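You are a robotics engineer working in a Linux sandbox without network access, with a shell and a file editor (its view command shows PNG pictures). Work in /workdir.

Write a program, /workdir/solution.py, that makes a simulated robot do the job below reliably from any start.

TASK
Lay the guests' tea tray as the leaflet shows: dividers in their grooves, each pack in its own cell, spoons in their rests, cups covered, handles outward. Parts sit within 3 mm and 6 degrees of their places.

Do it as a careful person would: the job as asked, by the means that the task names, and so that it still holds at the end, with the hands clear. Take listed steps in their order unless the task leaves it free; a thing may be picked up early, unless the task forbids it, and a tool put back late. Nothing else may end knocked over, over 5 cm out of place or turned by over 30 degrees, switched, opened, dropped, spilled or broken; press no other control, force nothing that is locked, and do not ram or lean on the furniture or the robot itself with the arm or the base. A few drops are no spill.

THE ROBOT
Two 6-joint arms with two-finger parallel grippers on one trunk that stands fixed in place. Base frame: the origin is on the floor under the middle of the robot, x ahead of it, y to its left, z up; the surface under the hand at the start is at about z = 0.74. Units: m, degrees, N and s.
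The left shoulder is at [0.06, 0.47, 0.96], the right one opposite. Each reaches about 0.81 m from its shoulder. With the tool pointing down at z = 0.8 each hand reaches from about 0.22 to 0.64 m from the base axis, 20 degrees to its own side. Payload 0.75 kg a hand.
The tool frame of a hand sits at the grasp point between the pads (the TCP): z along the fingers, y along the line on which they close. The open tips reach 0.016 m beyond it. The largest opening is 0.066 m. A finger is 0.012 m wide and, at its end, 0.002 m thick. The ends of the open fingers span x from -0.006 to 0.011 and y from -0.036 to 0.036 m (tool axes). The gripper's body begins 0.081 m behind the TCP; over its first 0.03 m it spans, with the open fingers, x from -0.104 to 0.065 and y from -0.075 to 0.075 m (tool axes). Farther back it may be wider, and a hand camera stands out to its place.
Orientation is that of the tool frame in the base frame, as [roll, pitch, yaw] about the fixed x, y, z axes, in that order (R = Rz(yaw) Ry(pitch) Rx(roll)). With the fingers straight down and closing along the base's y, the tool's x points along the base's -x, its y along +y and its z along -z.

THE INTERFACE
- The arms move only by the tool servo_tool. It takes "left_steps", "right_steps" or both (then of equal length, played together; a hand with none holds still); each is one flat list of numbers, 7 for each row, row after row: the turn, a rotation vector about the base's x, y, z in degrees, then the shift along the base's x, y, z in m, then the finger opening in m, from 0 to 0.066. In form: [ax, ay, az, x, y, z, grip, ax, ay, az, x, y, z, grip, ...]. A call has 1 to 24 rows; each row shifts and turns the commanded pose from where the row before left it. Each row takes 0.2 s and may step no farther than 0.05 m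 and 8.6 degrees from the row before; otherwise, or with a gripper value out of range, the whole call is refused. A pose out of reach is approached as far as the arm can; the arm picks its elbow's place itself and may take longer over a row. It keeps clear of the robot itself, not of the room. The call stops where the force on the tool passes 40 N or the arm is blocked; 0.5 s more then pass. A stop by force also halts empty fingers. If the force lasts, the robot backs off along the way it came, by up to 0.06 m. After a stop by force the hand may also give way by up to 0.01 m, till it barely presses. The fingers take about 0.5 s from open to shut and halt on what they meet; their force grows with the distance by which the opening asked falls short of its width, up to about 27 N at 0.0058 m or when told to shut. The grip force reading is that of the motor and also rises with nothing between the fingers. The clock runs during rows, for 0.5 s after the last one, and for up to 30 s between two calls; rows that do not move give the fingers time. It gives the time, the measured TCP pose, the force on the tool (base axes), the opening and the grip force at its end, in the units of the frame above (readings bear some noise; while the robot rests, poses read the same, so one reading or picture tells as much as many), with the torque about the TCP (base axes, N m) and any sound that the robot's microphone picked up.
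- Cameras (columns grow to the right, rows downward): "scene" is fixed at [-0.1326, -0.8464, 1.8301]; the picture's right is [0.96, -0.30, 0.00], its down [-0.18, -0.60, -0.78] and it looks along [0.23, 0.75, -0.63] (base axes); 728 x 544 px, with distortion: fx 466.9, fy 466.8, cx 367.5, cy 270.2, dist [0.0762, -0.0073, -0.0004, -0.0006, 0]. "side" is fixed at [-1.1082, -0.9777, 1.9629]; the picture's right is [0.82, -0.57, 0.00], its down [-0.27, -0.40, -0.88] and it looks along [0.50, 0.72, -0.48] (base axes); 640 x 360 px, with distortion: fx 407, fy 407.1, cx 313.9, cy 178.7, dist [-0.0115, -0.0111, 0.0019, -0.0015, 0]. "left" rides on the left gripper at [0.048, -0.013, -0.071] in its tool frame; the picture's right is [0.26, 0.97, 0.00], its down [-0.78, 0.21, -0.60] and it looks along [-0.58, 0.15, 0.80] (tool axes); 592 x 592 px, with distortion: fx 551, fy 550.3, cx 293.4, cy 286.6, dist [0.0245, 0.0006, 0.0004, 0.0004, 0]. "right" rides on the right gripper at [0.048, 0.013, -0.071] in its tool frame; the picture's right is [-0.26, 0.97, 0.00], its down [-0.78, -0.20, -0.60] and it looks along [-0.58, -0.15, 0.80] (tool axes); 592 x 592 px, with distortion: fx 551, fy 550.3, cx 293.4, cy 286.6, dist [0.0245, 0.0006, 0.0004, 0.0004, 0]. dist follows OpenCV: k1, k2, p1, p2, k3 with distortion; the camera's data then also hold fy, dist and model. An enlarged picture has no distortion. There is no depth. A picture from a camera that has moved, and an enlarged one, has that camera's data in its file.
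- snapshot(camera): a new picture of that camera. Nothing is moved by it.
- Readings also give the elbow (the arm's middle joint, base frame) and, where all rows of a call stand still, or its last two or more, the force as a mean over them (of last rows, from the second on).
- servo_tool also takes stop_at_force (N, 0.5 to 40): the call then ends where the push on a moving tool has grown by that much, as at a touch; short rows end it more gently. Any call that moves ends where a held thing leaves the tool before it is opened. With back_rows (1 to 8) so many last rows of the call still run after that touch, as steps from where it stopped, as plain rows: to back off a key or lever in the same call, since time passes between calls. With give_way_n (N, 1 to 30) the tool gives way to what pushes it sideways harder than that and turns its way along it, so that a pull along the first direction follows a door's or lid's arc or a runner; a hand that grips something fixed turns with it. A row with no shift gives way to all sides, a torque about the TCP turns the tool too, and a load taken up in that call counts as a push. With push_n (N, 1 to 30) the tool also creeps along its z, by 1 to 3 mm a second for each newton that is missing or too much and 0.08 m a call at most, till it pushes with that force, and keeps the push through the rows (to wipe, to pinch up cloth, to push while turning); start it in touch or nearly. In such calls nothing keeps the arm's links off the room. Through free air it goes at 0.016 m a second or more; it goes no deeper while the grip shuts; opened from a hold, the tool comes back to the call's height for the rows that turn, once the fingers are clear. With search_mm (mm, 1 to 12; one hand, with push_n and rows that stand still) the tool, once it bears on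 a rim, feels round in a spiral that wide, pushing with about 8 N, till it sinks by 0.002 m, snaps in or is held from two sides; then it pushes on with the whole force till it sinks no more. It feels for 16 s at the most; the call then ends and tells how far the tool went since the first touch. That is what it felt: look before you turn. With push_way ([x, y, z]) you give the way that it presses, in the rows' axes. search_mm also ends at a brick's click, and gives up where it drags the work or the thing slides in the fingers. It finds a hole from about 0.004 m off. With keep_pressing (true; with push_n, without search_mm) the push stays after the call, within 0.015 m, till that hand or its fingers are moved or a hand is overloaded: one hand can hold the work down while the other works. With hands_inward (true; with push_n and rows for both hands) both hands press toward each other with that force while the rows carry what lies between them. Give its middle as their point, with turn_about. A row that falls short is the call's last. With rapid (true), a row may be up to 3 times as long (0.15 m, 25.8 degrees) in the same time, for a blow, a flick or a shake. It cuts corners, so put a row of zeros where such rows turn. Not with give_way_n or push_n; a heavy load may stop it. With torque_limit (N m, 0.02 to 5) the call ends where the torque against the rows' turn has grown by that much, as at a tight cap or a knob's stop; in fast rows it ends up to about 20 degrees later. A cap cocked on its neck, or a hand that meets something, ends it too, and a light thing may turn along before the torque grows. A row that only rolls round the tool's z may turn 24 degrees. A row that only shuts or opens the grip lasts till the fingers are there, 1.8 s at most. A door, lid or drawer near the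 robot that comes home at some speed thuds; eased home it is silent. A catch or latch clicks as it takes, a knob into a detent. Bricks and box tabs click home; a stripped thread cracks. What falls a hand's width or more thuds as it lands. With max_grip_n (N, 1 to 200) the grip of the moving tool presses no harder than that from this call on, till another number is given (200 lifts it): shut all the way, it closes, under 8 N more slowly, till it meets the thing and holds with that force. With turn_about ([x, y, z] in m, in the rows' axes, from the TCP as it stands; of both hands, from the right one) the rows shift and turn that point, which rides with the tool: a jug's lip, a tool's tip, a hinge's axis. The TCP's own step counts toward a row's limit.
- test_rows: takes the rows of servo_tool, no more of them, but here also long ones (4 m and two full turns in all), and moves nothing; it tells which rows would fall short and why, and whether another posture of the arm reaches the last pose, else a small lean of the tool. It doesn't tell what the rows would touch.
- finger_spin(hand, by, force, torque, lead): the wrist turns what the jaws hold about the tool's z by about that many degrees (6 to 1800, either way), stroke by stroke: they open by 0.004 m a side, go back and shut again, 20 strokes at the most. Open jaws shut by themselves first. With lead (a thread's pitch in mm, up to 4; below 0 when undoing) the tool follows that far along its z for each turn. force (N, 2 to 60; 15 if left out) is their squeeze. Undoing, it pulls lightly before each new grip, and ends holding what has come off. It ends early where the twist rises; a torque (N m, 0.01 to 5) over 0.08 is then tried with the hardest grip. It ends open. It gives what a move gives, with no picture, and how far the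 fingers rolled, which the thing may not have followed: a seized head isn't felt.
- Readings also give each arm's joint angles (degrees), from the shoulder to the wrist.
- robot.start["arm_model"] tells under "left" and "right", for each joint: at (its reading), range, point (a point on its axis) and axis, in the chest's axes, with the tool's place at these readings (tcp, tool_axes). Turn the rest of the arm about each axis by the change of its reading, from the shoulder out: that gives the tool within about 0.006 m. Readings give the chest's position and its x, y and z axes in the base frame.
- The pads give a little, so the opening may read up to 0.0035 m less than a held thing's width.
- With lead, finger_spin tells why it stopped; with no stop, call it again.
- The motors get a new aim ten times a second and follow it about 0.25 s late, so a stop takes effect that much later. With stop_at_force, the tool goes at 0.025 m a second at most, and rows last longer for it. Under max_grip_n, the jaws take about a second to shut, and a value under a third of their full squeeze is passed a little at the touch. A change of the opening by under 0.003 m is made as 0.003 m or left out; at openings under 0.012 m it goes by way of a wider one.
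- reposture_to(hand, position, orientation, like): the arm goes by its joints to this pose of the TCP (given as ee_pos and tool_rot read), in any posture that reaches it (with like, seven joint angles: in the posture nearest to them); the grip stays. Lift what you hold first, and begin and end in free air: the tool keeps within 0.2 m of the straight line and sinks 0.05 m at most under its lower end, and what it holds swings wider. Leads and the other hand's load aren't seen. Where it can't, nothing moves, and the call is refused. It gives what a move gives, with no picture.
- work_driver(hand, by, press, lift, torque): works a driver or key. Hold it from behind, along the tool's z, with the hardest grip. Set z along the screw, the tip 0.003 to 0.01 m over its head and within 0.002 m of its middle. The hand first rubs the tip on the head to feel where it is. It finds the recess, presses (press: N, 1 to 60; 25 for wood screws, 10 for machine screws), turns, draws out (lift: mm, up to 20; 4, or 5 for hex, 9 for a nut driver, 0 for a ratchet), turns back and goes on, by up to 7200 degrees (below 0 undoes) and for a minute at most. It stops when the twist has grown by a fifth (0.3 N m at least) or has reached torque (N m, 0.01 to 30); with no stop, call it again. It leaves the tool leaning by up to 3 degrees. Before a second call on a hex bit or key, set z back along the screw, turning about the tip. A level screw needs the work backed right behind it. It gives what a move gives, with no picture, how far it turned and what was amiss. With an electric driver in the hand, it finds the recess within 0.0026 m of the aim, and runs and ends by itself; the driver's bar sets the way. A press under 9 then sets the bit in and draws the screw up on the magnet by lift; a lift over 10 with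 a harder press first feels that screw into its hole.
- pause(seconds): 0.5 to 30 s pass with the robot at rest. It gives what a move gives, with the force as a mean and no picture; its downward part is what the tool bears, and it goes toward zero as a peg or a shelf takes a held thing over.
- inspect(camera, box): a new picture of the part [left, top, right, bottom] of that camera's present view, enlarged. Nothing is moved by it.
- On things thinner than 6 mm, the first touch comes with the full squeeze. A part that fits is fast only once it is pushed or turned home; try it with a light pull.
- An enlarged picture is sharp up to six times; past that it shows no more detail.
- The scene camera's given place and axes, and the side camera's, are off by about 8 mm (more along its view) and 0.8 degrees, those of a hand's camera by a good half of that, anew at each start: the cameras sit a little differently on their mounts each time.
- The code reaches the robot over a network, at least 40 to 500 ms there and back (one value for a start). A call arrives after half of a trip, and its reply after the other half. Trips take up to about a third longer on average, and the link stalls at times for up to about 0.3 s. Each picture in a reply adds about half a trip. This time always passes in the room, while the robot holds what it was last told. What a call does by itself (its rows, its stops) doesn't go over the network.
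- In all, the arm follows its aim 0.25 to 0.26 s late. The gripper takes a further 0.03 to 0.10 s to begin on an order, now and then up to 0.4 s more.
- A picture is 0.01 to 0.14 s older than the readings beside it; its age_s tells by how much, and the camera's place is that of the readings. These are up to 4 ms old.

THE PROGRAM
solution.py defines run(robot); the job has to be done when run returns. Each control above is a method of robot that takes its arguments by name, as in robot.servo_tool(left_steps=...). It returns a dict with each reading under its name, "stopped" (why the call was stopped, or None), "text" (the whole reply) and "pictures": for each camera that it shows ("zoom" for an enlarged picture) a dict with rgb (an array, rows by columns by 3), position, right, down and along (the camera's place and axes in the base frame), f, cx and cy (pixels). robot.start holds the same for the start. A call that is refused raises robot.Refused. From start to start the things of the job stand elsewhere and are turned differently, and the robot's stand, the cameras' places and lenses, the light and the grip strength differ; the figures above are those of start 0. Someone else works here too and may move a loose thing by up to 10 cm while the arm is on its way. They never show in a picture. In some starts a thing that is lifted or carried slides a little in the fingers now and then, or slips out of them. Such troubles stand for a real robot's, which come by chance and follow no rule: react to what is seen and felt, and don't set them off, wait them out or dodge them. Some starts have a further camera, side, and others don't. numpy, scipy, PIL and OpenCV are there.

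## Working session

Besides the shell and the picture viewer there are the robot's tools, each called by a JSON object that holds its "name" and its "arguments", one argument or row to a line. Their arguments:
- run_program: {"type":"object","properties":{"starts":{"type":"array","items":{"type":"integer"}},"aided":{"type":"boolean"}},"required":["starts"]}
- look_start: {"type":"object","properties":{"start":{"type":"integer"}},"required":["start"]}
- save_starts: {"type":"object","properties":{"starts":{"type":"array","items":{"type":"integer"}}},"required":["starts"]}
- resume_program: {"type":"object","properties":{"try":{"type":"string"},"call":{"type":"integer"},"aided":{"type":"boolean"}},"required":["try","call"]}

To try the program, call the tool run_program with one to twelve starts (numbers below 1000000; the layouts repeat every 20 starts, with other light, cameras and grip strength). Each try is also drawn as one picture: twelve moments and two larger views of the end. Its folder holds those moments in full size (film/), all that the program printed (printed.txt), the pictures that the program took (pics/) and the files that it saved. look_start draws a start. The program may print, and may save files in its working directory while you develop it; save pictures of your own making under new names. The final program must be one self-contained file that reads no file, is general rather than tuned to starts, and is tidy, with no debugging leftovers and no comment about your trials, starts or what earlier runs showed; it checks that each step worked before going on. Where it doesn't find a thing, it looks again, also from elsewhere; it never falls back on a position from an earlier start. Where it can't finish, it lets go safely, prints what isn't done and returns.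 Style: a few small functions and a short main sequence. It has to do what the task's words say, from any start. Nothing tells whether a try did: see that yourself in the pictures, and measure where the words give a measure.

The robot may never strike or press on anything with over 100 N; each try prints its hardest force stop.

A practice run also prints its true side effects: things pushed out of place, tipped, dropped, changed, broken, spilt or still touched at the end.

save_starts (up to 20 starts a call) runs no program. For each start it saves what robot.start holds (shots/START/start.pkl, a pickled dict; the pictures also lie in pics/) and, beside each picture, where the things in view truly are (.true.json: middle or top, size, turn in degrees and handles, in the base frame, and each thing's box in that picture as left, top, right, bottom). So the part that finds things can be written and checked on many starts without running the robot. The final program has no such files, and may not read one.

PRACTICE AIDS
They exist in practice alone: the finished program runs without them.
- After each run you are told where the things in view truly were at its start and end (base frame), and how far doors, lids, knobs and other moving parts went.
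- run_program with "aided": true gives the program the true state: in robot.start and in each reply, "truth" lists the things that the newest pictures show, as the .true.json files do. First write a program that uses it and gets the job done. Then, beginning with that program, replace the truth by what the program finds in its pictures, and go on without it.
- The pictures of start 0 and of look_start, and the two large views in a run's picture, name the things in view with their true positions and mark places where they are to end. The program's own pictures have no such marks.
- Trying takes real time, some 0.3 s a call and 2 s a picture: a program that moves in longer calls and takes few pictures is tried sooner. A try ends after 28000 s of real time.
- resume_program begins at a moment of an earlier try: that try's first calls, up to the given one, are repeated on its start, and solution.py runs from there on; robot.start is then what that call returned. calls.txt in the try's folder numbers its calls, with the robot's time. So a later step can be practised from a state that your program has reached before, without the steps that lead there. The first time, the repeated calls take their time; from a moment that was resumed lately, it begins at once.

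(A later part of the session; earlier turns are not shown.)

```bash
cd /workdir && wc -l src/*.py dev/*.py && cat build.sh
```

```text
   127 src/a_geom.py
   139 src/b_shape.py
   145 src/c_view.py
   160 src/d_arm.py
    31 src/e_look.py
   112 src/f_calibrate.py
   151 src/g_find.py
   244 src/h_plan.py
   195 src/i_world.py
   281 src/j_job.py
    68 dev/base.py
    42 dev/debug.py
    26 dev/e1.py
     8 dev/e2.py
    23 dev/e20.py
    14 dev/e21.py
    18 dev/e3.py
    24 dev/e4.py
     8 dev/e5.py
    31 dev/e6.py
    37 dev/e7.py
    13 dev/e8.py
    21 dev/e9.py
    15 dev/f1.py
    21 dev/f2.py
    31 dev/f3.py
     7 dev/f4.py
   150 dev/fit0.py
    24 dev/m1.py
    18 dev/m10.py
    12 dev/m2.py
    84 dev/m2h.py
    27 dev/m3.py
    14 dev/m4.py
    19 dev/m5.py
    22 dev/m6.py
    39 dev/m7.py
    15 dev/m8.py
    34 dev/m9.py
    12 dev/meas_shapes.py
    13 dev/mont.py
    15 dev/n1.py
    85 dev/off.py
    28 dev/p1.py
     8 dev/p2.py
    13 dev/p3.py
     7 dev/p4.py
    14 dev/plot.py
    35 dev/rep.py
    31 dev/s1.py
    10 dev/s2.py
    11 dev/s3.py
    22 dev/s4.py
    20 dev/s5.py
     8 dev/s6.py
    25 dev/sum.py
    13 dev/t1.py
    10 dev/v1.py
    13 dev/v2.py
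    21 dev/v3.py
    18 dev/v4.py
    29 dev/v5.py
    14 dev/v6.py
    14 dev/v7.py
    11 dev/x_survey.py
  2950 total
#!/bin/bash
# build.sh [extra files...] : src + extras -> solution.py
cd /workdir && cat src/[a-z]_*.py "$@" > solution.py && python -m py_compile solution.py
```

```bash
cd /workdir && cat src/a_geom.py src/b_shape.py src/c_view.py
```

```text
"""Lays the guests' tea tray as the leaflet shows.

The hand cameras find the tray and the parts by fitting their known shapes to the pictures.
The tray also serves as the target on which both arms are calibrated.
Lengths are metres (shapes are written in millimetres), angles degrees, poses 4 x 4 matrices.
"""
import collections
import copy
import functools
import itertools

import cv2
import numpy as np
from scipy.interpolate import interp1d
from scipy.ndimage import percentile_filter
from scipy.spatial import ConvexHull
from scipy.spatial.transform import Rotation

MM = 0.001
TABLE = 0.74
BOARD = TABLE + 0.008
OPEN = 0.066


# ---------------------------------------------------------------- poses

def turn(axis, angle):
    i, j = {"x": (1, 2), "y": (2, 0), "z": (0, 1)}[axis]
    a = np.radians(angle)
    T = np.tile(np.eye(4), np.shape(a) + (1, 1))
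    T[..., i, i] = T[..., j, j] = np.cos(a)
    T[..., j, i], T[..., i, j] = np.sin(a), -np.sin(a)
    return T


def shift(x=0.0, y=0.0, z=0.0):
    p = np.stack(np.broadcast_arrays(x, y, z), -1)
    T = np.tile(np.eye(4), p.shape[:-1] + (1, 1))
    T[..., :3, 3] = p
    return T


def pose(R, p):
    T = shift(*p)
    T[:3, :3] = R
    return T


def twist(x):
    """The pose with rotation vector x[:3] (radians) and shift x[3:]."""
    return pose(Rotation.from_rotvec(x[:3]).as_matrix(), x[3:])


def untwist(T):
    return np.r_[Rotation.from_matrix(T[:3, :3]).as_rotvec(), T[:3, 3]]


def inv(T):
    return np.linalg.inv(T)


def moved(T, points):
    return points @ np.swapaxes(T[..., :3, :3], -1, -2) + T[..., None, :3, 3]


def norm(v):
    return np.linalg.norm(v, axis=-1)


def unit(v):
    return v / (norm(v)[..., None] + 1e-12)


def heading(T):
    return np.degrees(np.arctan2(T[1, 0], T[0, 0]))


def tilt(T):
    return np.degrees(np.arccos(np.clip(T[..., 2, 2], -1, 1)))


def spread(degrees, millimetres):
    """Standard deviations of a twist."""
    return np.r_[np.radians(degrees) * np.ones(3), np.multiply(millimetres, MM) * np.ones(3)]


# ---------------------------------------------------------------- kinematics

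UPPER, FORE, HAND, BEND = 0.30594, 0.3, 0.1997, 11.31
SIGN = {"left": -1, "right": 1}
JOINT_LOW, JOINT_HIGH = (-100, -98, 24, -125, 12, -168), (150, 69, 152, 125, 121, 168)


def shoulder(side):
    return np.array([0.06, -SIGN[side] * 0.47, 0.96])


def links(side, q):
    """Poses of the elbow, the wrist and the tool at joint angles q."""
    s, q = SIGN[side], np.moveaxis(q, -1, 0)
    elbow = shift(*shoulder(side)) @ turn("z", s * q[0]) @ turn("y", q[1] + BEND) @ shift(z=UPPER)
    wrist = elbow @ turn("y", q[2] - BEND - 90) @ shift(FORE)
    hand = wrist @ turn("x", s * q[3]) @ turn("y", q[4]) @ turn("x", s * q[5])
    return elbow, wrist, hand @ turn("y", 90) @ shift(z=HAND)


def forward(side, q):
    return links(side, q)[2]


def inverse(side, T):
    """Joint angles for tool poses; beyond its reach the arm comes out stretched."""
    s, w = SIGN[side], T[..., :3, 3] - HAND * T[..., :3, 2] - shoulder(side)
    waist = np.degrees(np.arctan2(w[..., 1], w[..., 0]))
    bend = np.arccos(np.clip((norm(w) ** 2 - UPPER ** 2 - FORE ** 2) / (2 * UPPER * FORE), -1, 1))
    lift = np.arctan2(norm(w[..., :2]), w[..., 2]) - np.arctan2(FORE * np.sin(bend), UPPER + FORE * np.cos(bend))
    M = turn("y", 90 - np.degrees(lift + bend)) @ turn("z", -waist) @ T @ turn("y", -90)
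    return np.stack([s * waist, np.degrees(lift) - BEND, np.degrees(bend) + BEND,
                     s * np.degrees(np.arctan2(M[..., 1, 0], -M[..., 2, 0])),
                     np.degrees(np.arccos(np.clip(M[..., 0, 0], -1, 1))),
                     s * np.degrees(np.arctan2(M[..., 0, 1], M[..., 0, 2]))], -1)


def slack(q):
    """Degrees left to the nearest joint limit."""
    return np.minimum(q - JOINT_LOW, JOINT_HIGH - q).min(-1)


# ---------------------------------------------------------------- shapes

def edge(a, b, n1, n2, sharp=True, step=4.0):
    """Samples of an edge as rows of point, direction, the two faces' normals and sharpness."""
    a, b = np.array(a, float), np.array(b, float)
    count = max(1, int(norm(b - a) / step))
    along = (np.arange(count)[:, None] + 0.5) / count
    return np.c_[(a + along * (b - a)) * MM, np.tile(np.r_[unit(b - a), n1, n2, sharp], (count, 1))]


def convex(corners, sharp=True, step=4.0):
    hull, rows = ConvexHull(corners), []
    for face, k in itertools.product(range(len(hull.simplices)), range(3)):
        other = hull.neighbors[face, k]
        m, n = hull.equations[[face, other], :3]
        if face < other and m @ n < 0.999:
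            rows.append(edge(*hull.points[np.delete(hull.simplices[face], k)], m, n, sharp, step))
    return np.vstack(rows), hull.points * MM


def block(x0, x1, y0, y1, z0, z1, step=4.0):
    return convex(list(itertools.product((x0, x1), (y0, y1), (z0, z1))), step=step)


def lathe(*profile, at=np.eye(4), facets=40):
    """A round body from (radius, height) points that run from its foot over its outside."""
    line = np.array([(r, 0, z) for r, z in profile], float)
    normals = np.cross((0, 1, 0), unit(np.diff(line, axis=0)))
    rings = [np.r_[p * MM, 0, 1, 0, m, n, m @ n < 0.8] for p, m, n in zip(line[1:-1], normals, normals[1:])]
    half = turn("z", 180 / facets)[:3, :3]
    ribs = [edge(a, b, half @ n, n @ half, False) for a, b, n in zip(line, line[1:], normals) if abs(n[2]) < 0.99]
    rows = np.vstack(rings + ribs)
    turns = turn("z", np.arange(facets) * 360 / facets)
    rows = np.vstack([placed(at @ T, rows) for T in turns])
    return rows, moved(at @ turns[::2], line * MM).reshape(-1, 3)


def rod(a, b, radius):
    """A tube between two points (x, z) of the plane y = 0."""
    d = np.subtract(b, a)
    at = shift(a[0] * MM, 0, a[1] * MM) @ turn("y", np.degrees(np.arctan2(*d)))
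    rows, corners = lathe((0, 0), (radius, 0), (radius, norm(d)), (0, norm(d)), at=at, facets=12)
    return rows[rows[:, 12] == 0], corners


def ring(x, y, z, radius, upright=False):
    """A circular edge on a level face, or on an upright round one."""
    normal = (1, 0, 0) if upright else (0, 0, 1)
    row = np.r_[radius * MM, 0, 0, 0, 1, 0, normal, normal, 1][None]
    return np.vstack([placed(shift(x * MM, y * MM, z * MM) @ turn("z", a), row) for a in range(0, 360, 9)])


def placed(T, rows):
    vectors = rows[:, :12].reshape(-1, 4, 3) @ T[:3, :3].T
    vectors[:, 0] += T[:3, 3]
    vectors[:, 1] = unit(vectors[:, 1])
    return np.c_[vectors.reshape(-1, 12), rows[:, 12]]


class Shape:
    """A union of convex pieces: its edge samples, and the corners and planes of each piece."""

    def __init__(self, *pieces, marks=()):
        self.hulls = [corners[ConvexHull(corners).vertices] for _, corners in pieces]
        planes = [np.unique(ConvexHull(h).equations.round(6), axis=0) for h in self.hulls]
        self.planes, self.firsts = np.vstack(planes), np.cumsum([0] + [len(p) for p in planes[:-1]])
        self.corners = np.vstack(self.hulls)
        self.radius = norm(self.corners).max()
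        rows = np.vstack([rows for rows, _ in pieces])
        p, m, n = rows[:, :3], rows[:, 6:9] * MM / 5, rows[:, 9:12] * MM / 5
        filled = sum(self.depth(p + step) > 0 for step in (m + n, m - n, n - m))
        self.edges = np.vstack([rows[(filled % 2 == 0) | (abs((m * n).sum(1)) > 1e-9)], *marks])

    def depth(self, points):
        """How far points lie inside the shape (negative: outside)."""
        beyond = points @ self.planes[:, :3].T + self.planes[:, 3]
        return -np.maximum.reduceat(beyond, self.firsts, axis=1).min(1)

    def hides(self, points, eye, margin):
        """Which points the shape, grown by the margin, hides from the eye."""
        a = points @ self.planes[:, :3].T + self.planes[:, 3] - margin
        b = self.planes[:, :3] @ eye + self.planes[:, 3] - margin
        cross = a / (a - b + 1e-12)
        enters = np.maximum.reduceat(np.where(a > 0, np.where(b > 0, 2, cross), 0), self.firsts, axis=1)
        leaves = np.minimum.reduceat(np.where(b > 0, cross, 1), self.firsts, axis=1)
        return (enters < leaves).any(1)


def spoon_rests(xs, ys, z):
    pieces = []
    for x, y in itertools.product(xs, ys):
        pieces.append(block(x - 10.3, x + 10.3, y - 3, y + 3, z, z + 12, 3))
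        pieces += [block(x + 6.4 * s, x + 10.3 * s, y - 3, y + 3, z + 12, z + 18, 3) for s in (-1, 1)]
    return pieces


def tray_shape():
    pieces = [block(-170, 170, -120, 120, 0, 20, 7), *spoon_rests((-50, 50), (-29, -90), 20)]
    for s in (-1, 1):
        pieces += [block(-170, 170, 114 * s, 120 * s, 20, 26, 7), block(164 * s, 170 * s, -114, 114, 20, 26, 7),
                   block(-156, 4, 76 + 29 * s, 76 + 33 * s, 20, 50, 5), block(-76 + 74 * s, -76 + 80 * s, 47, 105, 20, 50, 5)]
        pieces += [block(a, b, 76 + 25 * s, 76 + 29 * s, 20, 50)
                   for a, b in ((-150, -116.5), (-111.5, -78.5), (-73.5, -40.5), (-35.5, -2))]
    return Shape(*pieces, marks=[ring(x, y, 20, r) for x, y, r in RECESSES])


def finger(s, gap):
    """The outline of a finger's blade, then the bulge behind it."""
    blade = [(x, y, 15) for x in (-0.3, 9.5) for y in (-0.2, 1.6)] + [(x, y, -35) for x in (-18.7, 19.2) for y in (5, 24.3)]
    bulge = [(x * k, y, z) for k in (-1, 1) for y in (5, 24.5) for x, z in ((18, -29), (29, -35), (33, -46), (21, -76))]
    rows, corners = convex([(x, s * (y + gap / 2), z) for x, y, z in blade], False, 1.0)
    return (rows[rows[:, 2] > -0.026], corners), (rows[:0], np.array([(x, s * (y + gap / 2), z) for x, y, z in bulge]) * MM)


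@functools.cache
def fingers(gap):
    return Shape(*finger(-1, gap), *finger(1, gap))


RECESSES = (110, 68, 27), (108, -40, 31), (-108, -40, 31), (0, -18, 17), (0, -78, 17)
HANDLE = [rod(a, b, 3.5) for a, b in itertools.pairwise(((29, 22), (43, 25), (49, 32), (49, 51), (43, 57), (29, 57)))]
BOWL = shift(0, 41 * MM) @ np.diag([1, 17.5 / 12, 1, 1])
TRAY = tray_shape()
RACK_BOARD = Shape(block(-120, 120, -150, 150, 0, 8, 7), block(-100, 100, -37, 37, 8, 24, 5))
SPOON_BOARD = Shape(block(-120, 120, -150, 150, 0, 8, 7), *spoon_rests((-90, -35), (-120, -59), 8))
DIVIDER = Shape(block(-1.85, 1.85, -28.25, 28.25, 0, 48, 3))
PACK = Shape(block(-16, 16, -24, 24, 0, 66, 3))
MILK = Shape(lathe((0, 0), (13.9, 0), (17, 26.4), (0, 26.4)), lathe((0, 26.4), (18.5, 26.4), (18.5, 27.3), (0, 27.3)))
BOTTLE = Shape(lathe((0, 0), (26.1, 0), (26.1, 100), (14, 126), (0, 126)), lathe((0, 128), (15, 128), (15, 142), (0, 142)),
               marks=[ring(0, 0, 40.5, 26.1, True), ring(0, 0, 85.5, 26.1, True)])
SPOON = Shape(block(-4.6, 4.6, -58, 24, 0, 3, 3), lathe((0, -1), (6, -1), (12, 3.5), (0, 3.5), at=BOWL))
CUP_HANDLE = Shape(*HANDLE)
CUP = Shape(lathe((0, 0), (30, 0), (30, 66), (0, 66)), *HANDLE, marks=[ring(0, 0, 66, 26.5)])
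COVER = Shape(lathe((0, 0), (25, 0), (25, 6), (0, 6)), lathe((0, 6), (31, 6), (31, 8.5), (8, 12.5), (0, 12.5)),
              lathe((0, 12.5), (8, 12.5), (8, 26), (7, 28.8), (0, 28.8)))
PALM = Shape(block(-22, 22, -75, 75, -100, -76), block(38, 66, -24, 24, -94, -69), block(-114, -35, -36, 36, -141, -98),
             block(-38, 38, -38, 38, -228, -100))


# ---------------------------------------------------------------- fitting shapes to pictures

COLOURS = {  # hue and saturation, each from and to
    "wood": (14, 50, 0.22, 1), "table": (75, 170, 0.08, 0.5), "white": (0, 360, 0, 0.3),
    "green": (110, 160, 0.55, 1), "red": (-15, 16, 0.65, 1), "purple": (250, 300, 0.35, 1),
    "yellow": (42, 58, 0.65, 1), "teal": (160, 192, 0.25, 1), "blue": (203, 245, 0.28, 1)}


class View:
    """A picture with the pose of its camera."""

    def __init__(self, picture):
        self.rgb = np.ascontiguousarray(picture["rgb"], np.uint8)
        axes = np.array([picture["right"], picture["down"], picture["along"]]).T
        self.read = self.pose = pose(Rotation.from_matrix(axes).as_matrix(), picture["position"])
        self.focal = np.array([picture["f"], picture.get("fy", picture["f"])])
        self.centre = np.array([picture["cx"], picture["cy"]])
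        self.lens = np.array(picture.get("dist", np.zeros(5)))
        self.blind, self.maps, self.inner_edges = np.zeros(self.rgb.shape[:2], np.uint8), {}, True

    def project(self, points):
        c = moved(inv(self.pose), points)
        xy = np.clip(c[..., :2] / np.maximum(c[..., 2:], 1e-4), -3, 3)
        r, (k1, k2, p1, p2, _) = (xy * xy).sum(-1, keepdims=True), self.lens
        return (xy * (1 + k1 * r + k2 * r * r + 2 * xy @ [[p2], [p1]]) + r * (p2, p1)) * self.focal + self.centre

    def mask(self, shape, T, margin):
        """Marks the pixels that a shape near the camera covers."""
        size = np.array(self.blind.shape[::-1])
        grid = np.stack(np.meshgrid(*[np.arange(1.5, n, 4) for n in size]), -1)
        xy = (grid.reshape(-1, 2) - self.centre) / self.focal
        xy /= 1 + self.lens[0] * (xy * xy).sum(1, keepdims=True)
        C = inv(T) @ self.pose
        hidden = shape.hides(moved(C, np.c_[xy, np.ones(len(xy))]), C[:3, 3], margin)
        self.blind = cv2.dilate(cv2.resize(np.uint8(hidden.reshape(grid.shape[:2])), size), np.ones((5, 5)))

    def shows(self, pixels):
        size = np.array(self.blind.shape[::-1])
        at = np.clip(pixels, 0, size - 1).astype(int)
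        return ((pixels > 4) & (pixels < size - 5)).all(-1) & (self.blind[at[..., 1], at[..., 0]] == 0)

    def coloured(self, colour):
        """Which pixels have a colour, at half the picture's size."""
        if colour not in self.maps:
            small = cv2.pyrDown(self.rgb).astype(np.float32) / self.arm.cast
            hue, saturation, value = cv2.split(cv2.cvtColor(small, cv2.COLOR_RGB2HSV))
            for name, (a, b, low, high) in COLOURS.items():
                self.maps[name] = ((hue - a) % 360 <= b - a) & (saturation >= low) & (saturation <= high) & (value > 14)
            self.maps["white"] &= ~self.maps["table"]
            self.maps["blue and white"] = self.maps["blue"] | self.maps["white"]
        return self.maps[colour]

    def mark_strange(self, fixtures, parts):
        """Maps the sharp edges that the known things do not account for."""
        smooth = cv2.GaussianBlur(self.rgb, (0, 0), 0.8).astype(np.float32)
        contrast = 2 * np.hypot(*norm(np.array(np.gradient(smooth, axis=(0, 1))))) / (smooth.mean(2) + 25)
        strange = contrast ** 2 / (contrast ** 2 + 0.15 ** 2)
        for shape, T in fixtures:
            _, pixels, normals = self.outline(shape, T)
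            along = 7 * normals[:, ::-1] * (1, -1)
            cv2.polylines(strange, np.int32(np.stack([pixels - along, pixels + along], 1)), False, 0, 6)
        for hull in (cv2.convexHull(np.int32(self.project(moved(T, hull)))) for shape, T in parts for hull in shape.hulls):
            cv2.polylines(cv2.fillConvexPoly(strange, hull, 0), [hull], True, 0, 6)
        self.maps["strange"] = cv2.dilate(strange, np.ones((3, 3)))[::2, ::2]

    def stencil(self, colour):
        """This view with nothing in it but the outlines of one colour."""
        view = copy.copy(self)
        view.rgb = cv2.cvtColor(cv2.pyrUp(cv2.medianBlur(60 * np.uint8(self.coloured(colour)), 3)), cv2.COLOR_GRAY2RGB)
        view.inner_edges = False
        return view

    def sample(self, image, points):
        """A half-size image's values where points appear, and whether they are in view."""
        pixels = self.project(points)
        seen = self.shows(pixels)
        at = (pixels * seen[..., None] / 2 + 0.5).astype(int)
        return image[at[..., 1], at[..., 0]] * seen, seen

    def outline(self, shape, T, others=()):
        """The visible edge samples of a shape: points in its frame, pixels and pixel normals."""
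        eye, e = (inv(T) @ self.pose)[:3, 3], shape.edges
        a, b = (((eye - e[:, :3]) * e[:, k:k + 3]).sum(1) > 0 for k in (6, 9))
        e = e[np.where((e[:, 12] > 0) & self.inner_edges, a | b, a != b)]
        e = e[self.shows(self.project(moved(T, e[:, :3])))]
        e = e[~shape.hides(e[:, :3], eye, -0.4 * MM)]
        for other, at, margin in others:
            back = inv(at)
            e = e[~other.hides(moved(back @ T, e[:, :3]), (back @ self.pose)[:3, 3], margin)]
        pixels = self.project(moved(T, e[:, :3]))
        along = unit(self.project(moved(T, e[:, :3] + 1e-4 * e[:, 3:6])) - pixels)
        return e[:, :3], pixels, along[:, ::-1] * (-1, 1)

    def nearest_edges(self, pixels, normals, reach):
        """Offset along each normal to the likeliest edge, and that edge's clarity (0 to 1)."""
        half = int(3 * reach + 3)
        steps, side = np.arange(-half, half + 1), normals[:, None, ::-1] * (1, -1)
        lines = pixels[:, None] + steps[:, None] * normals[:, None]
        strips = [cv2.remap(self.rgb, (lines + k * side).astype(np.float32), None, cv2.INTER_LINEAR,
                            borderMode=cv2.BORDER_REPLICATE).astype(np.float32) for k in (-2.6, -1.3, 0, 1.3, 2.6)]
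        mean = sum(strips) / 5
        across = norm(mean[:, 2:] - mean[:, :-2])
        lengthwise = norm(strips[0] + strips[1] - strips[3] - strips[4])[:, 2:-2] / 2
        before, here, after = across[:, :-2], across[:, 1:-1], across[:, 2:]
        contrast = np.maximum(here - 0.5 * lengthwise, 0) / (mean[:, 2:-2].mean(2) + 25)
        clarity = ((here >= after) & (here > before)) * contrast ** 2 / (contrast ** 2 + 0.15 ** 2)
        at = np.arange(len(pixels)), (clarity * np.exp(-0.3 * (steps[2:-2] / reach) ** 2)).argmax(1)
        fine = 0.5 * (before - after)[at] / ((before + after - 2 * here)[at] - 1e-6)
        return steps[2:-2][at[1]] + np.clip(fine, -0.5, 0.5), clarity[at]

    def sensitivity(self, T, points, normals):
        """How a twist of the pose T moves its points along their pixel normals."""
        C = inv(self.pose) @ T
        c, n = moved(C, points), normals * self.focal
        g = np.c_[n / c[:, 2:], -(n * c[:, :2]).sum(1) / c[:, 2] ** 2] @ C[:3, :3]
        return np.c_[np.cross(points, g), g]


def fit(shape, start, views, reaches, freedom, others=()):
    """Fits a pose to the pictures' edges, coarse to fine. Gives pose, share of edges met, information."""
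    T, prior = start, np.diag(freedom ** -2.0)
    for reach in reaches:
        rows = []
        for view in views:
            points, pixels, normals = view.outline(shape, T, others)
            if len(points):
                rows.append(np.c_[view.sensitivity(T, points, normals), np.array(view.nearest_edges(pixels, normals, reach)).T])
        if not rows:
            return start, 0.0, prior
        rows = np.vstack(rows)
        J, offset, clarity, x = rows[:, :6], rows[:, 6], rows[:, 7], np.zeros(6)
        for _ in range(4):
            weight = clarity / (1 + ((offset - J @ x) / (0.8 * reach)) ** 2) ** 2 / reach ** 2
            information = J.T @ (J * weight[:, None]) + prior
            x = np.linalg.solve(information, J.T @ (weight * offset) - prior @ untwist(inv(start) @ T))
        T = T @ twist(x)
    return T, (clarity * np.exp(-0.5 * ((offset - J @ x) / reach) ** 2)).sum() / (len(rows) + 15), information



def votes(views, colour, points):
    """For each point, the share of the views in which it shows the colour."""
    hits, seen = np.sum([view.sample(view.coloured(colour), points) for view in views], 0)
    return hits / (seen + 0.5)
```

```bash
cd /workdir && cat src/d_arm.py src/e_look.py src/f_calibrate.py
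```

```text
# ---------------------------------------------------------------- the arms

PLAY, SAG = np.array([0.13, 0.8, 0.42, 0.2, 0.2, 0.2]), np.array([0, -1, -0.3, 0, 0, 0])
ERROR_SPREAD = np.r_[2, 2, 2, 2, 2, 4, spread((0.4, 0.4, 0.01), 2), spread(0.3, 0.7)]


class Trouble(Exception):
    """A step did not work out. What stands round the given poses has to be looked at anew."""

    def __init__(self, text, *poses):
        super().__init__(text)
        self.poses = poses


class Arm:
    """One arm. Its methods take and give true poses; the calibration links them to the motors' readings."""

    def __init__(self, robot, side):
        self.robot, self.side, self.errors = robot, side, np.zeros(18)
        self.take(robot.start)
        self.aim, self.wrist, self.gap, self.sag = self.read, self.angles[3:], OPEN, SAG
        self.lens = View(robot.start["pictures"][side])
        self.mount = self.given_mount = inv(self.read) @ self.lens.read

    def take(self, reply):
        """Keeps a reply's readings; the joint angles and the tool's pose refine each other."""
        read = pose(Rotation.from_euler("xyz", reply[self.side + "_tool_rot"], degrees=True).as_matrix(), reply[self.side + "_ee_pos"])
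        q, weight = np.delete(reply[self.side + "_joint angles"], 2), 1 / spread(1, 1)
        back = inv(forward(self.side, q))
        J = np.array([untwist(back @ T) for T in forward(self.side, q + 0.01 * np.eye(6))]) * 100 * weight
        self.angles = q + np.linalg.solve(J @ J.T + np.eye(6), J @ (untwist(back @ read) * weight))
        self.read, self.width = forward(self.side, self.angles), reply[self.side + "_width"]
        self.force = np.array(reply[self.side + "_ft_force"])

    def base(self, errors):
        return shift(*shoulder(self.side)) @ twist(errors[6:12]) @ shift(*-shoulder(self.side))

    def true(self, read, errors=None):
        e = self.errors if errors is None else errors
        return self.base(e) @ forward(self.side, inverse(self.side, read) + e[:6]) @ twist(e[12:])

    def solve(self, T):
        """Motor angles for true tool poses."""
        return inverse(self.side, inv(self.base(self.errors)) @ T @ inv(twist(self.errors[12:]))) - self.errors[:6]

    @property
    def tool(self):
        return self.true(self.read)

    def look(self):
        view = View(self.robot.snapshot(camera=self.side)["pictures"][self.side])
        view.arm, view.tool_read = self, view.read @ inv(self.given_mount)
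        view.pose = self.camera(view)
        view.mask(fingers(round(self.width / MM)), view.pose @ inv(self.mount), 1 * MM)
        keep("view", self.side, view.pose, self.width, self.tool)  #D
        return view

    def camera(self, view, errors=None):
        return self.true(view.tool_read, errors) @ self.mount

    def jump(self, T):
        """Goes by the joints to an absolute pose, which also fixes the pose that later rows start from."""
        q = self.solve(T)
        T = forward(self.side, q)
        rot, position = Rotation.from_matrix(T[:3, :3]).as_euler("xyz", degrees=True).round(1), T[:3, 3].round(4)
        self.take(self.robot.reposture_to(hand=self.side, position=position.tolist(), orientation=rot.tolist(), like=np.insert(q, 2, 0).tolist()))
        self.aim = pose(Rotation.from_euler("xyz", rot, degrees=True).as_matrix(), position)

    def row(self, T):
        """The row that takes the commanded pose toward T, rounded so that the wrist keeps its place; and whether it arrives."""
        spin = np.degrees(untwist(T @ inv(self.aim))[:3])
        share = min(1, 8.45 / (norm(spin) + 1e-9), 0.0495 / (norm((T - self.aim)[:3, 3]) + 1e-9))
        spin = (share * spin).round(1)
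        R = Rotation.from_rotvec(spin, degrees=True).as_matrix() @ self.aim[:3, :3]
        step = (share * (T - self.aim)[:3, 3] + (share == 1) * HAND * (R[:, 2] - T[:3, 2])).round(4)
        self.aim = pose(R, self.aim[:3, 3] + step)
        return [float(v) for v in (*spin, *step, self.gap)], share == 1

    def send(self, poses, **options):
        """Plays commanded poses, one a row."""
        while poses:
            rows = []
            while poses and len(rows) < 24 * 7:
                row, arrives = self.row(poses[0])
                rows, poses = rows + row, poses[int(arrives):]
            reply = self.robot.servo_tool(**{self.side + "_steps": rows}, **options)
            self.take(reply)
            if reply["stopped"]:
                self.aim = self.read
                raise Trouble(reply["stopped"], self.tool)
            if "out of reach" in reply["text"]:
                note("SHORT", [line for line in reply["text"].splitlines() if "out of reach" in line])  #D
                self.aim = forward(self.side, self.angles + SAG)

    def follow(self, legs, pace=1.0, touching=False):
        """Goes along legs of motor angles, taking up each joint's play. In free air it also learns the sag."""
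        poses, way = [], [self.angles]
        for waypoints in legs:
            way = np.vstack([way[-1], waypoints])
            steps = np.diff(way, axis=0)
            leads = self.sag + PLAY * np.sign(steps) * (abs(steps) > 0.05)
            aims = np.minimum(way + np.vstack([leads[0], leads]), np.add(JOINT_HIGH, (5, 0.9, 5, 5, 4, 5)))
            poses, self.wrist = poses + eased(self.side, aims, pace), aims[-1, 3:]
        self.send(poses)
        if not touching:
            self.learn((0.3, 0.8, 0.6, 0.2, 0.2, 0.2) * (abs(steps[-1]) > PLAY) * np.clip(way[-1] - self.angles, -1.5, 1.5))

    def learn(self, change):
        self.sag = np.clip(self.sag + change, SAG - 1.6, SAG + 1.2)

    def move(self, T, pace=0.5, touching=False):
        self.follow([self.solve(T)], pace, touching)

    def steps_to(self, point, target):
        """The turns of waist, shoulder and elbow that take a point of the tool to a target, and the way each makes up."""
        here, *near = moved(self.true(forward(self.side, self.angles + 0.01 * np.eye(4, 6, -1))), point[None])[:, 0]
        J = 100 * (np.array(near) - here)
        steps = np.linalg.solve(J.T, target - here)
        return steps, steps * [norm(J[0]), norm(J[1]), norm(np.cross(J[2], unit(J[1])))]

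    def nudge(self, steps, touching=False):
        """Turns waist, shoulder and elbow a little. The wrist, which moves in jerks, keeps its aim."""
        steps = np.clip(steps, -1.5, 1.5)
        goal = self.angles[:3] + steps
        lead = self.sag[:3] + np.where(steps != 0, np.sign(steps) * PLAY[:3], (0, 0.6 * PLAY[1], 0))
        self.send([forward(self.side, np.r_[goal + lead, self.wrist])])
        if not touching:
            self.learn(np.r_[0.35 * (steps != 0) * np.clip(goal - self.angles[:3], -0.4, 0.4), 0, 0, 0])

    def trim(self, point, target, tolerance, height=0.0, tries=10):
        """Lines a point of the tool up with a target, so that the shoulder alone would lower it there from a height."""
        for k in range(tries):
            steps, ways = self.steps_to(point, target)
            steps[1], ways[1] = steps[1] * (1 - height / ways[1]), (ways[1] - height) * tolerance / (1.4 * MM)
            if (abs(ways) < tolerance).all():
                break
            self.nudge(steps * (abs(ways) > 0.7 * tolerance))
        note("   trim", k, ways * 1e3, self.sag[:3])  #D

    def dip(self, point, target, depth):
        """Lowers a point of the tool with the shoulder alone, to a depth beyond a target."""
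        steps, ways = self.steps_to(point, target)
        self.nudge(np.array([0, steps[1] * (1 + depth / ways[1]), 0]), touching=True)

    def set_gap(self, gap, **options):
        self.gap = gap
        self.send([self.aim], **options)


def eased(side, way, pace):
    """Row poses along a line of joint angles, slow at both ends."""
    way = interp1d(np.linspace(0, 1, len(way)), way, axis=0)
    T = forward(side, way(np.linspace(0, 1, 70)))
    spin = Rotation.from_matrix(T[1:, :3, :3] @ T[:-1, :3, :3].swapaxes(1, 2)).magnitude()
    length = np.r_[0, np.maximum(norm(np.diff(T[:, :3, 3], axis=0)) / 0.048, np.degrees(spin) / 8.2).cumsum()] / pace
    count = int(length[-1]) + 2 - (length[-1] < 0.4)
    speeds = np.minimum(1, np.minimum(np.arange(count) + 0.5, count - np.arange(count) - 0.5))
    return list(forward(side, way(np.interp(np.r_[0, speeds.cumsum()] / speeds.sum() * length[-1], length, np.linspace(0, 1, 70)))))

# ---------------------------------------------------------------- choosing where to look from

def grid(xs, ys, step, z=0.0):
    x, y = np.meshgrid(np.arange(*xs, step), np.arange(*ys, step), indexing="ij")
    return np.stack([x, y, np.full_like(x, z)], -1)


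@functools.cache
def outlooks(side):
    """Tool poses high above everything on the table, in all manner of directions."""
    u = np.random.default_rng(0).uniform((-40, 0.2, 0.94, -45, -25, -180), (80, 0.58, 1.16, 30, 25, 180), (3200, 6)).T
    T = (shift(*shoulder(side)[:2]) @ turn("z", SIGN[side] * u[0]) @ shift(u[1], 0, u[2])
         @ turn("x", u[4]) @ turn("y", 180 - u[3]) @ turn("z", u[5]))
    hand, q = moved(T, PALM.corners), inverse(side, T)
    safe = (hand[..., 2].min(1) > 0.94) & (hand[..., 0].max(1) < 0.66) & (T[:, 0, 3] > 0.2)
    return T[safe & (slack(q) > 8) & (abs(q[:, 3]) < 60) & (q[:, 4] > 30)]


def best_outlook(arm, points, earlier, near):
    """The tool pose that adds most to what the earlier views show of the points."""
    T = outlooks(arm.side)
    cameras, lens = T @ arm.mount, arm.lens
    rays = cameras[:, None, :3, 3] - points
    worth = lens.shows(lens.project(moved(lens.pose @ inv(cameras), points))) * unit(rays)[..., 2] * np.minimum(1, near / norm(rays))
    for view in earlier:
        apart = norm(unit(rays) - unit(view.pose[:3, 3] - points))
        worth = worth * np.where(view.shows(view.project(points)), np.clip(apart, 0.15, 0.55), 1)
    effort = abs(arm.solve(T) - arm.angles).max(1)
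    return T[(worth.sum(1) / (1 + effort / 400)).argmax()]



# ---------------------------------------------------------------- calibration

AREA = (0.2, 0.76), (-0.56, 0.72)
STAGES = ((12, 8, 5, 3, 2), spread(2, 10)), ((6, 4, 2, 1), spread(1, 4)), ((2, 1, 1), spread(0.5, 2))


def calibrate_camera(arm, views):
    """Finds the camera's seat from the fingers' outline, and its colour cast from the table."""
    still = copy.copy(views[0])
    still.rgb = np.minimum(np.sort([view.rgb for view in views], 0)[-2], 110)
    still.pose, still.blind = arm.given_mount, 0 * still.blind
    fits = [fit(fingers(66), shift(*start), [still], (12, 8, 5, 3, 2, 1, 1), spread(0.4, 5))
            for start in itertools.product((-6 * MM, 0, 6 * MM), repeat=3)]
    arm.mount = inv(max(fits, key=lambda f: f[1])[0]) @ arm.given_mount
    arm.lens.pose = arm.mount
    arm.lens.mask(fingers(66), np.eye(4), 1 * MM)
    tints = []
    for view in views:
        view.pose, view.blind = arm.camera(view), arm.lens.blind
        pixels = view.project(grid((0.3, 0.7), (-0.5, 0.6), 0.01, TABLE))
        u, v = pixels[view.shows(pixels)].astype(int).T
        tints.append(cv2.blur(view.rgb, (5, 5))[v, u] + 1.0)
    tints = np.vstack(tints)
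    tints = tints[tints[:, 1] > 30] / tints[tints[:, 1] > 30, 1:2]
    arm.cast = np.float32(np.median(tints[tints[:, 0] < np.percentile(tints[:, 0], 35)], 0) / (0.83, 1, 0.84))


def align_views(arms, views):
    """Rough joint offsets: those with which all views show the wood in the same places."""
    points = grid(*AREA, 0.012, TABLE + 0.014)

    def disagreement(x, woods):
        values = []
        for view, wood in zip(views, woods):
            view.arm.errors[:6] = x.reshape(-1, 6)[arms.index(view.arm)]
            view.pose = view.arm.camera(view)
            values.append(cv2.remap(wood, np.float32(view.project(points) / 2), None, cv2.INTER_LINEAR))
        wood, seen = np.moveaxis(values, -1, 0)
        mean = wood.sum(0) / (seen.sum(0) + 1e-3)
        return np.r_[(wood - mean * seen).ravel(), x / np.tile(ERROR_SPREAD[:6], 2)]

    x = np.zeros(12)
    for blur in (12, 5):
        woods = []
        for view in views:
            seen = np.pad(view.blind[16:-16:2, 16:-16:2] == 0, 8)
            woods.append(cv2.GaussianBlur(np.float32(np.dstack([view.coloured("wood") & seen, seen])), (0, 0), blur))
        for _ in range(5):
            r = disagreement(x, woods)
            J = np.array([disagreement(x + 0.2 * e, woods) - r for e in np.eye(12)]).T / 0.2
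            x = x - np.linalg.solve(J.T @ J, J.T @ r)
    disagreement(x, woods)


def find_slab(views, shape, ys, yaws, taken=()):
    """The pose on the table at which a wooden slab best covers the wood, and the table lies round it."""
    step, points = 0.005, grid(*AREA, 0.005, TABLE + 0.014)
    evidence = np.float32(votes(views, "wood", points) - votes(views, "table", points))
    for other, T in taken:
        evidence[other.depth(moved(inv(T), points - (0, 0, 0.01)).reshape(-1, 3)).reshape(evidence.shape) > 0] = -0.3
    best = []
    for yaw in yaws:
        local = moved(turn("z", -yaw), grid((-0.25, 0.251), (-0.25, 0.251), step))[..., :2]
        outside = (abs(local) - shape.corners[:, :2].max(0)).max(-1)
        template = np.float32(np.clip(-outside / step, -1, 1) * np.where(abs(outside) < 0.02, 1, 0.3 * (outside < 0)))
        match = cv2.filter2D(evidence, -1, template, borderType=cv2.BORDER_CONSTANT)
        match[(points[..., 1] < ys[0]) | (points[..., 1] > ys[1])] = -np.inf
        best.append((match.max(), yaw, *points.reshape(-1, 3)[match.argmax(), :2]))
    _, yaw, x, y = max(best)
    return shift(x, y, TABLE) @ turn("z", yaw)


def find_fixtures(views):
    """Rough poses of the tray, the board with the rack and the board with the spoons."""
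    T = find_slab(views, TRAY, (-0.15, 0.27), range(0, 180, 3))
    found = [(TRAY, max(T, T @ turn("z", 180), key=lambda T: sum(fit(TRAY, T, [view], *STAGES[0])[1] for view in views)))]
    for shape, ys in ((RACK_BOARD, (0.2, 0.7)), (SPOON_BOARD, (-0.55, -0.05))):
        found.append((shape, find_slab(views, shape, ys, range(-135, -45, 3), found)))
    return found


def bundle(arms, views, fixtures, reaches, freedom):
    """Fits the fixtures in each view, then the arms' errors and the fixtures' poses to all these fits."""
    sightings = []
    for view, (k, (shape, T)) in itertools.product(views, enumerate(fixtures)):
        seen, score, information = fit(shape, T, [view], reaches, freedom)
        if score > 0.2:
            doubt = inv(information - np.diag(0.99 * freedom ** -2.0)) * 4 + np.diag(spread(0.1, 0.4) ** 2)
            sightings.append((views.index(view), k, inv(seen) @ view.pose, np.linalg.cholesky(inv(doubt)).T))

    def state(x):
        for arm, errors in zip(arms, x[:36].reshape(2, 18)):
            arm.errors = errors * ERROR_SPREAD
        for view in views:
            view.pose = view.arm.camera(view)
        return [(shape, shift(dx / 100, dy / 100) @ T @ turn("z", yaw)) for (shape, T), (dx, dy, yaw) in zip(fixtures, x[36:].reshape(-1, 3))]

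    def misfit(x):
        poses = state(x)
        return np.array([root @ untwist(back @ inv(views[i].pose) @ poses[k][1]) for i, k, back, root in sightings])

    x = np.r_[np.ravel([arm.errors / ERROR_SPREAD for arm in arms]), np.zeros(3 * len(fixtures))]
    prior = np.diag(np.where(np.arange(len(x)) < 36, 1, 0.01))
    r = misfit(x)
    J = np.stack([misfit(x + 0.01 * e) - r for e in np.eye(len(x))], -1) / 0.01
    for scale in (100, 30, 10, 5, 3, 3, 3):
        weighted = J / (1 + (norm(r) / scale) ** 2)[:, None, None]
        x = x - np.linalg.solve(np.einsum("nij,nik->jk", weighted, J) + prior, np.einsum("nij,ni->j", weighted, r) + prior @ x)
        r = misfit(x)
    return state(x), norm(r)
```

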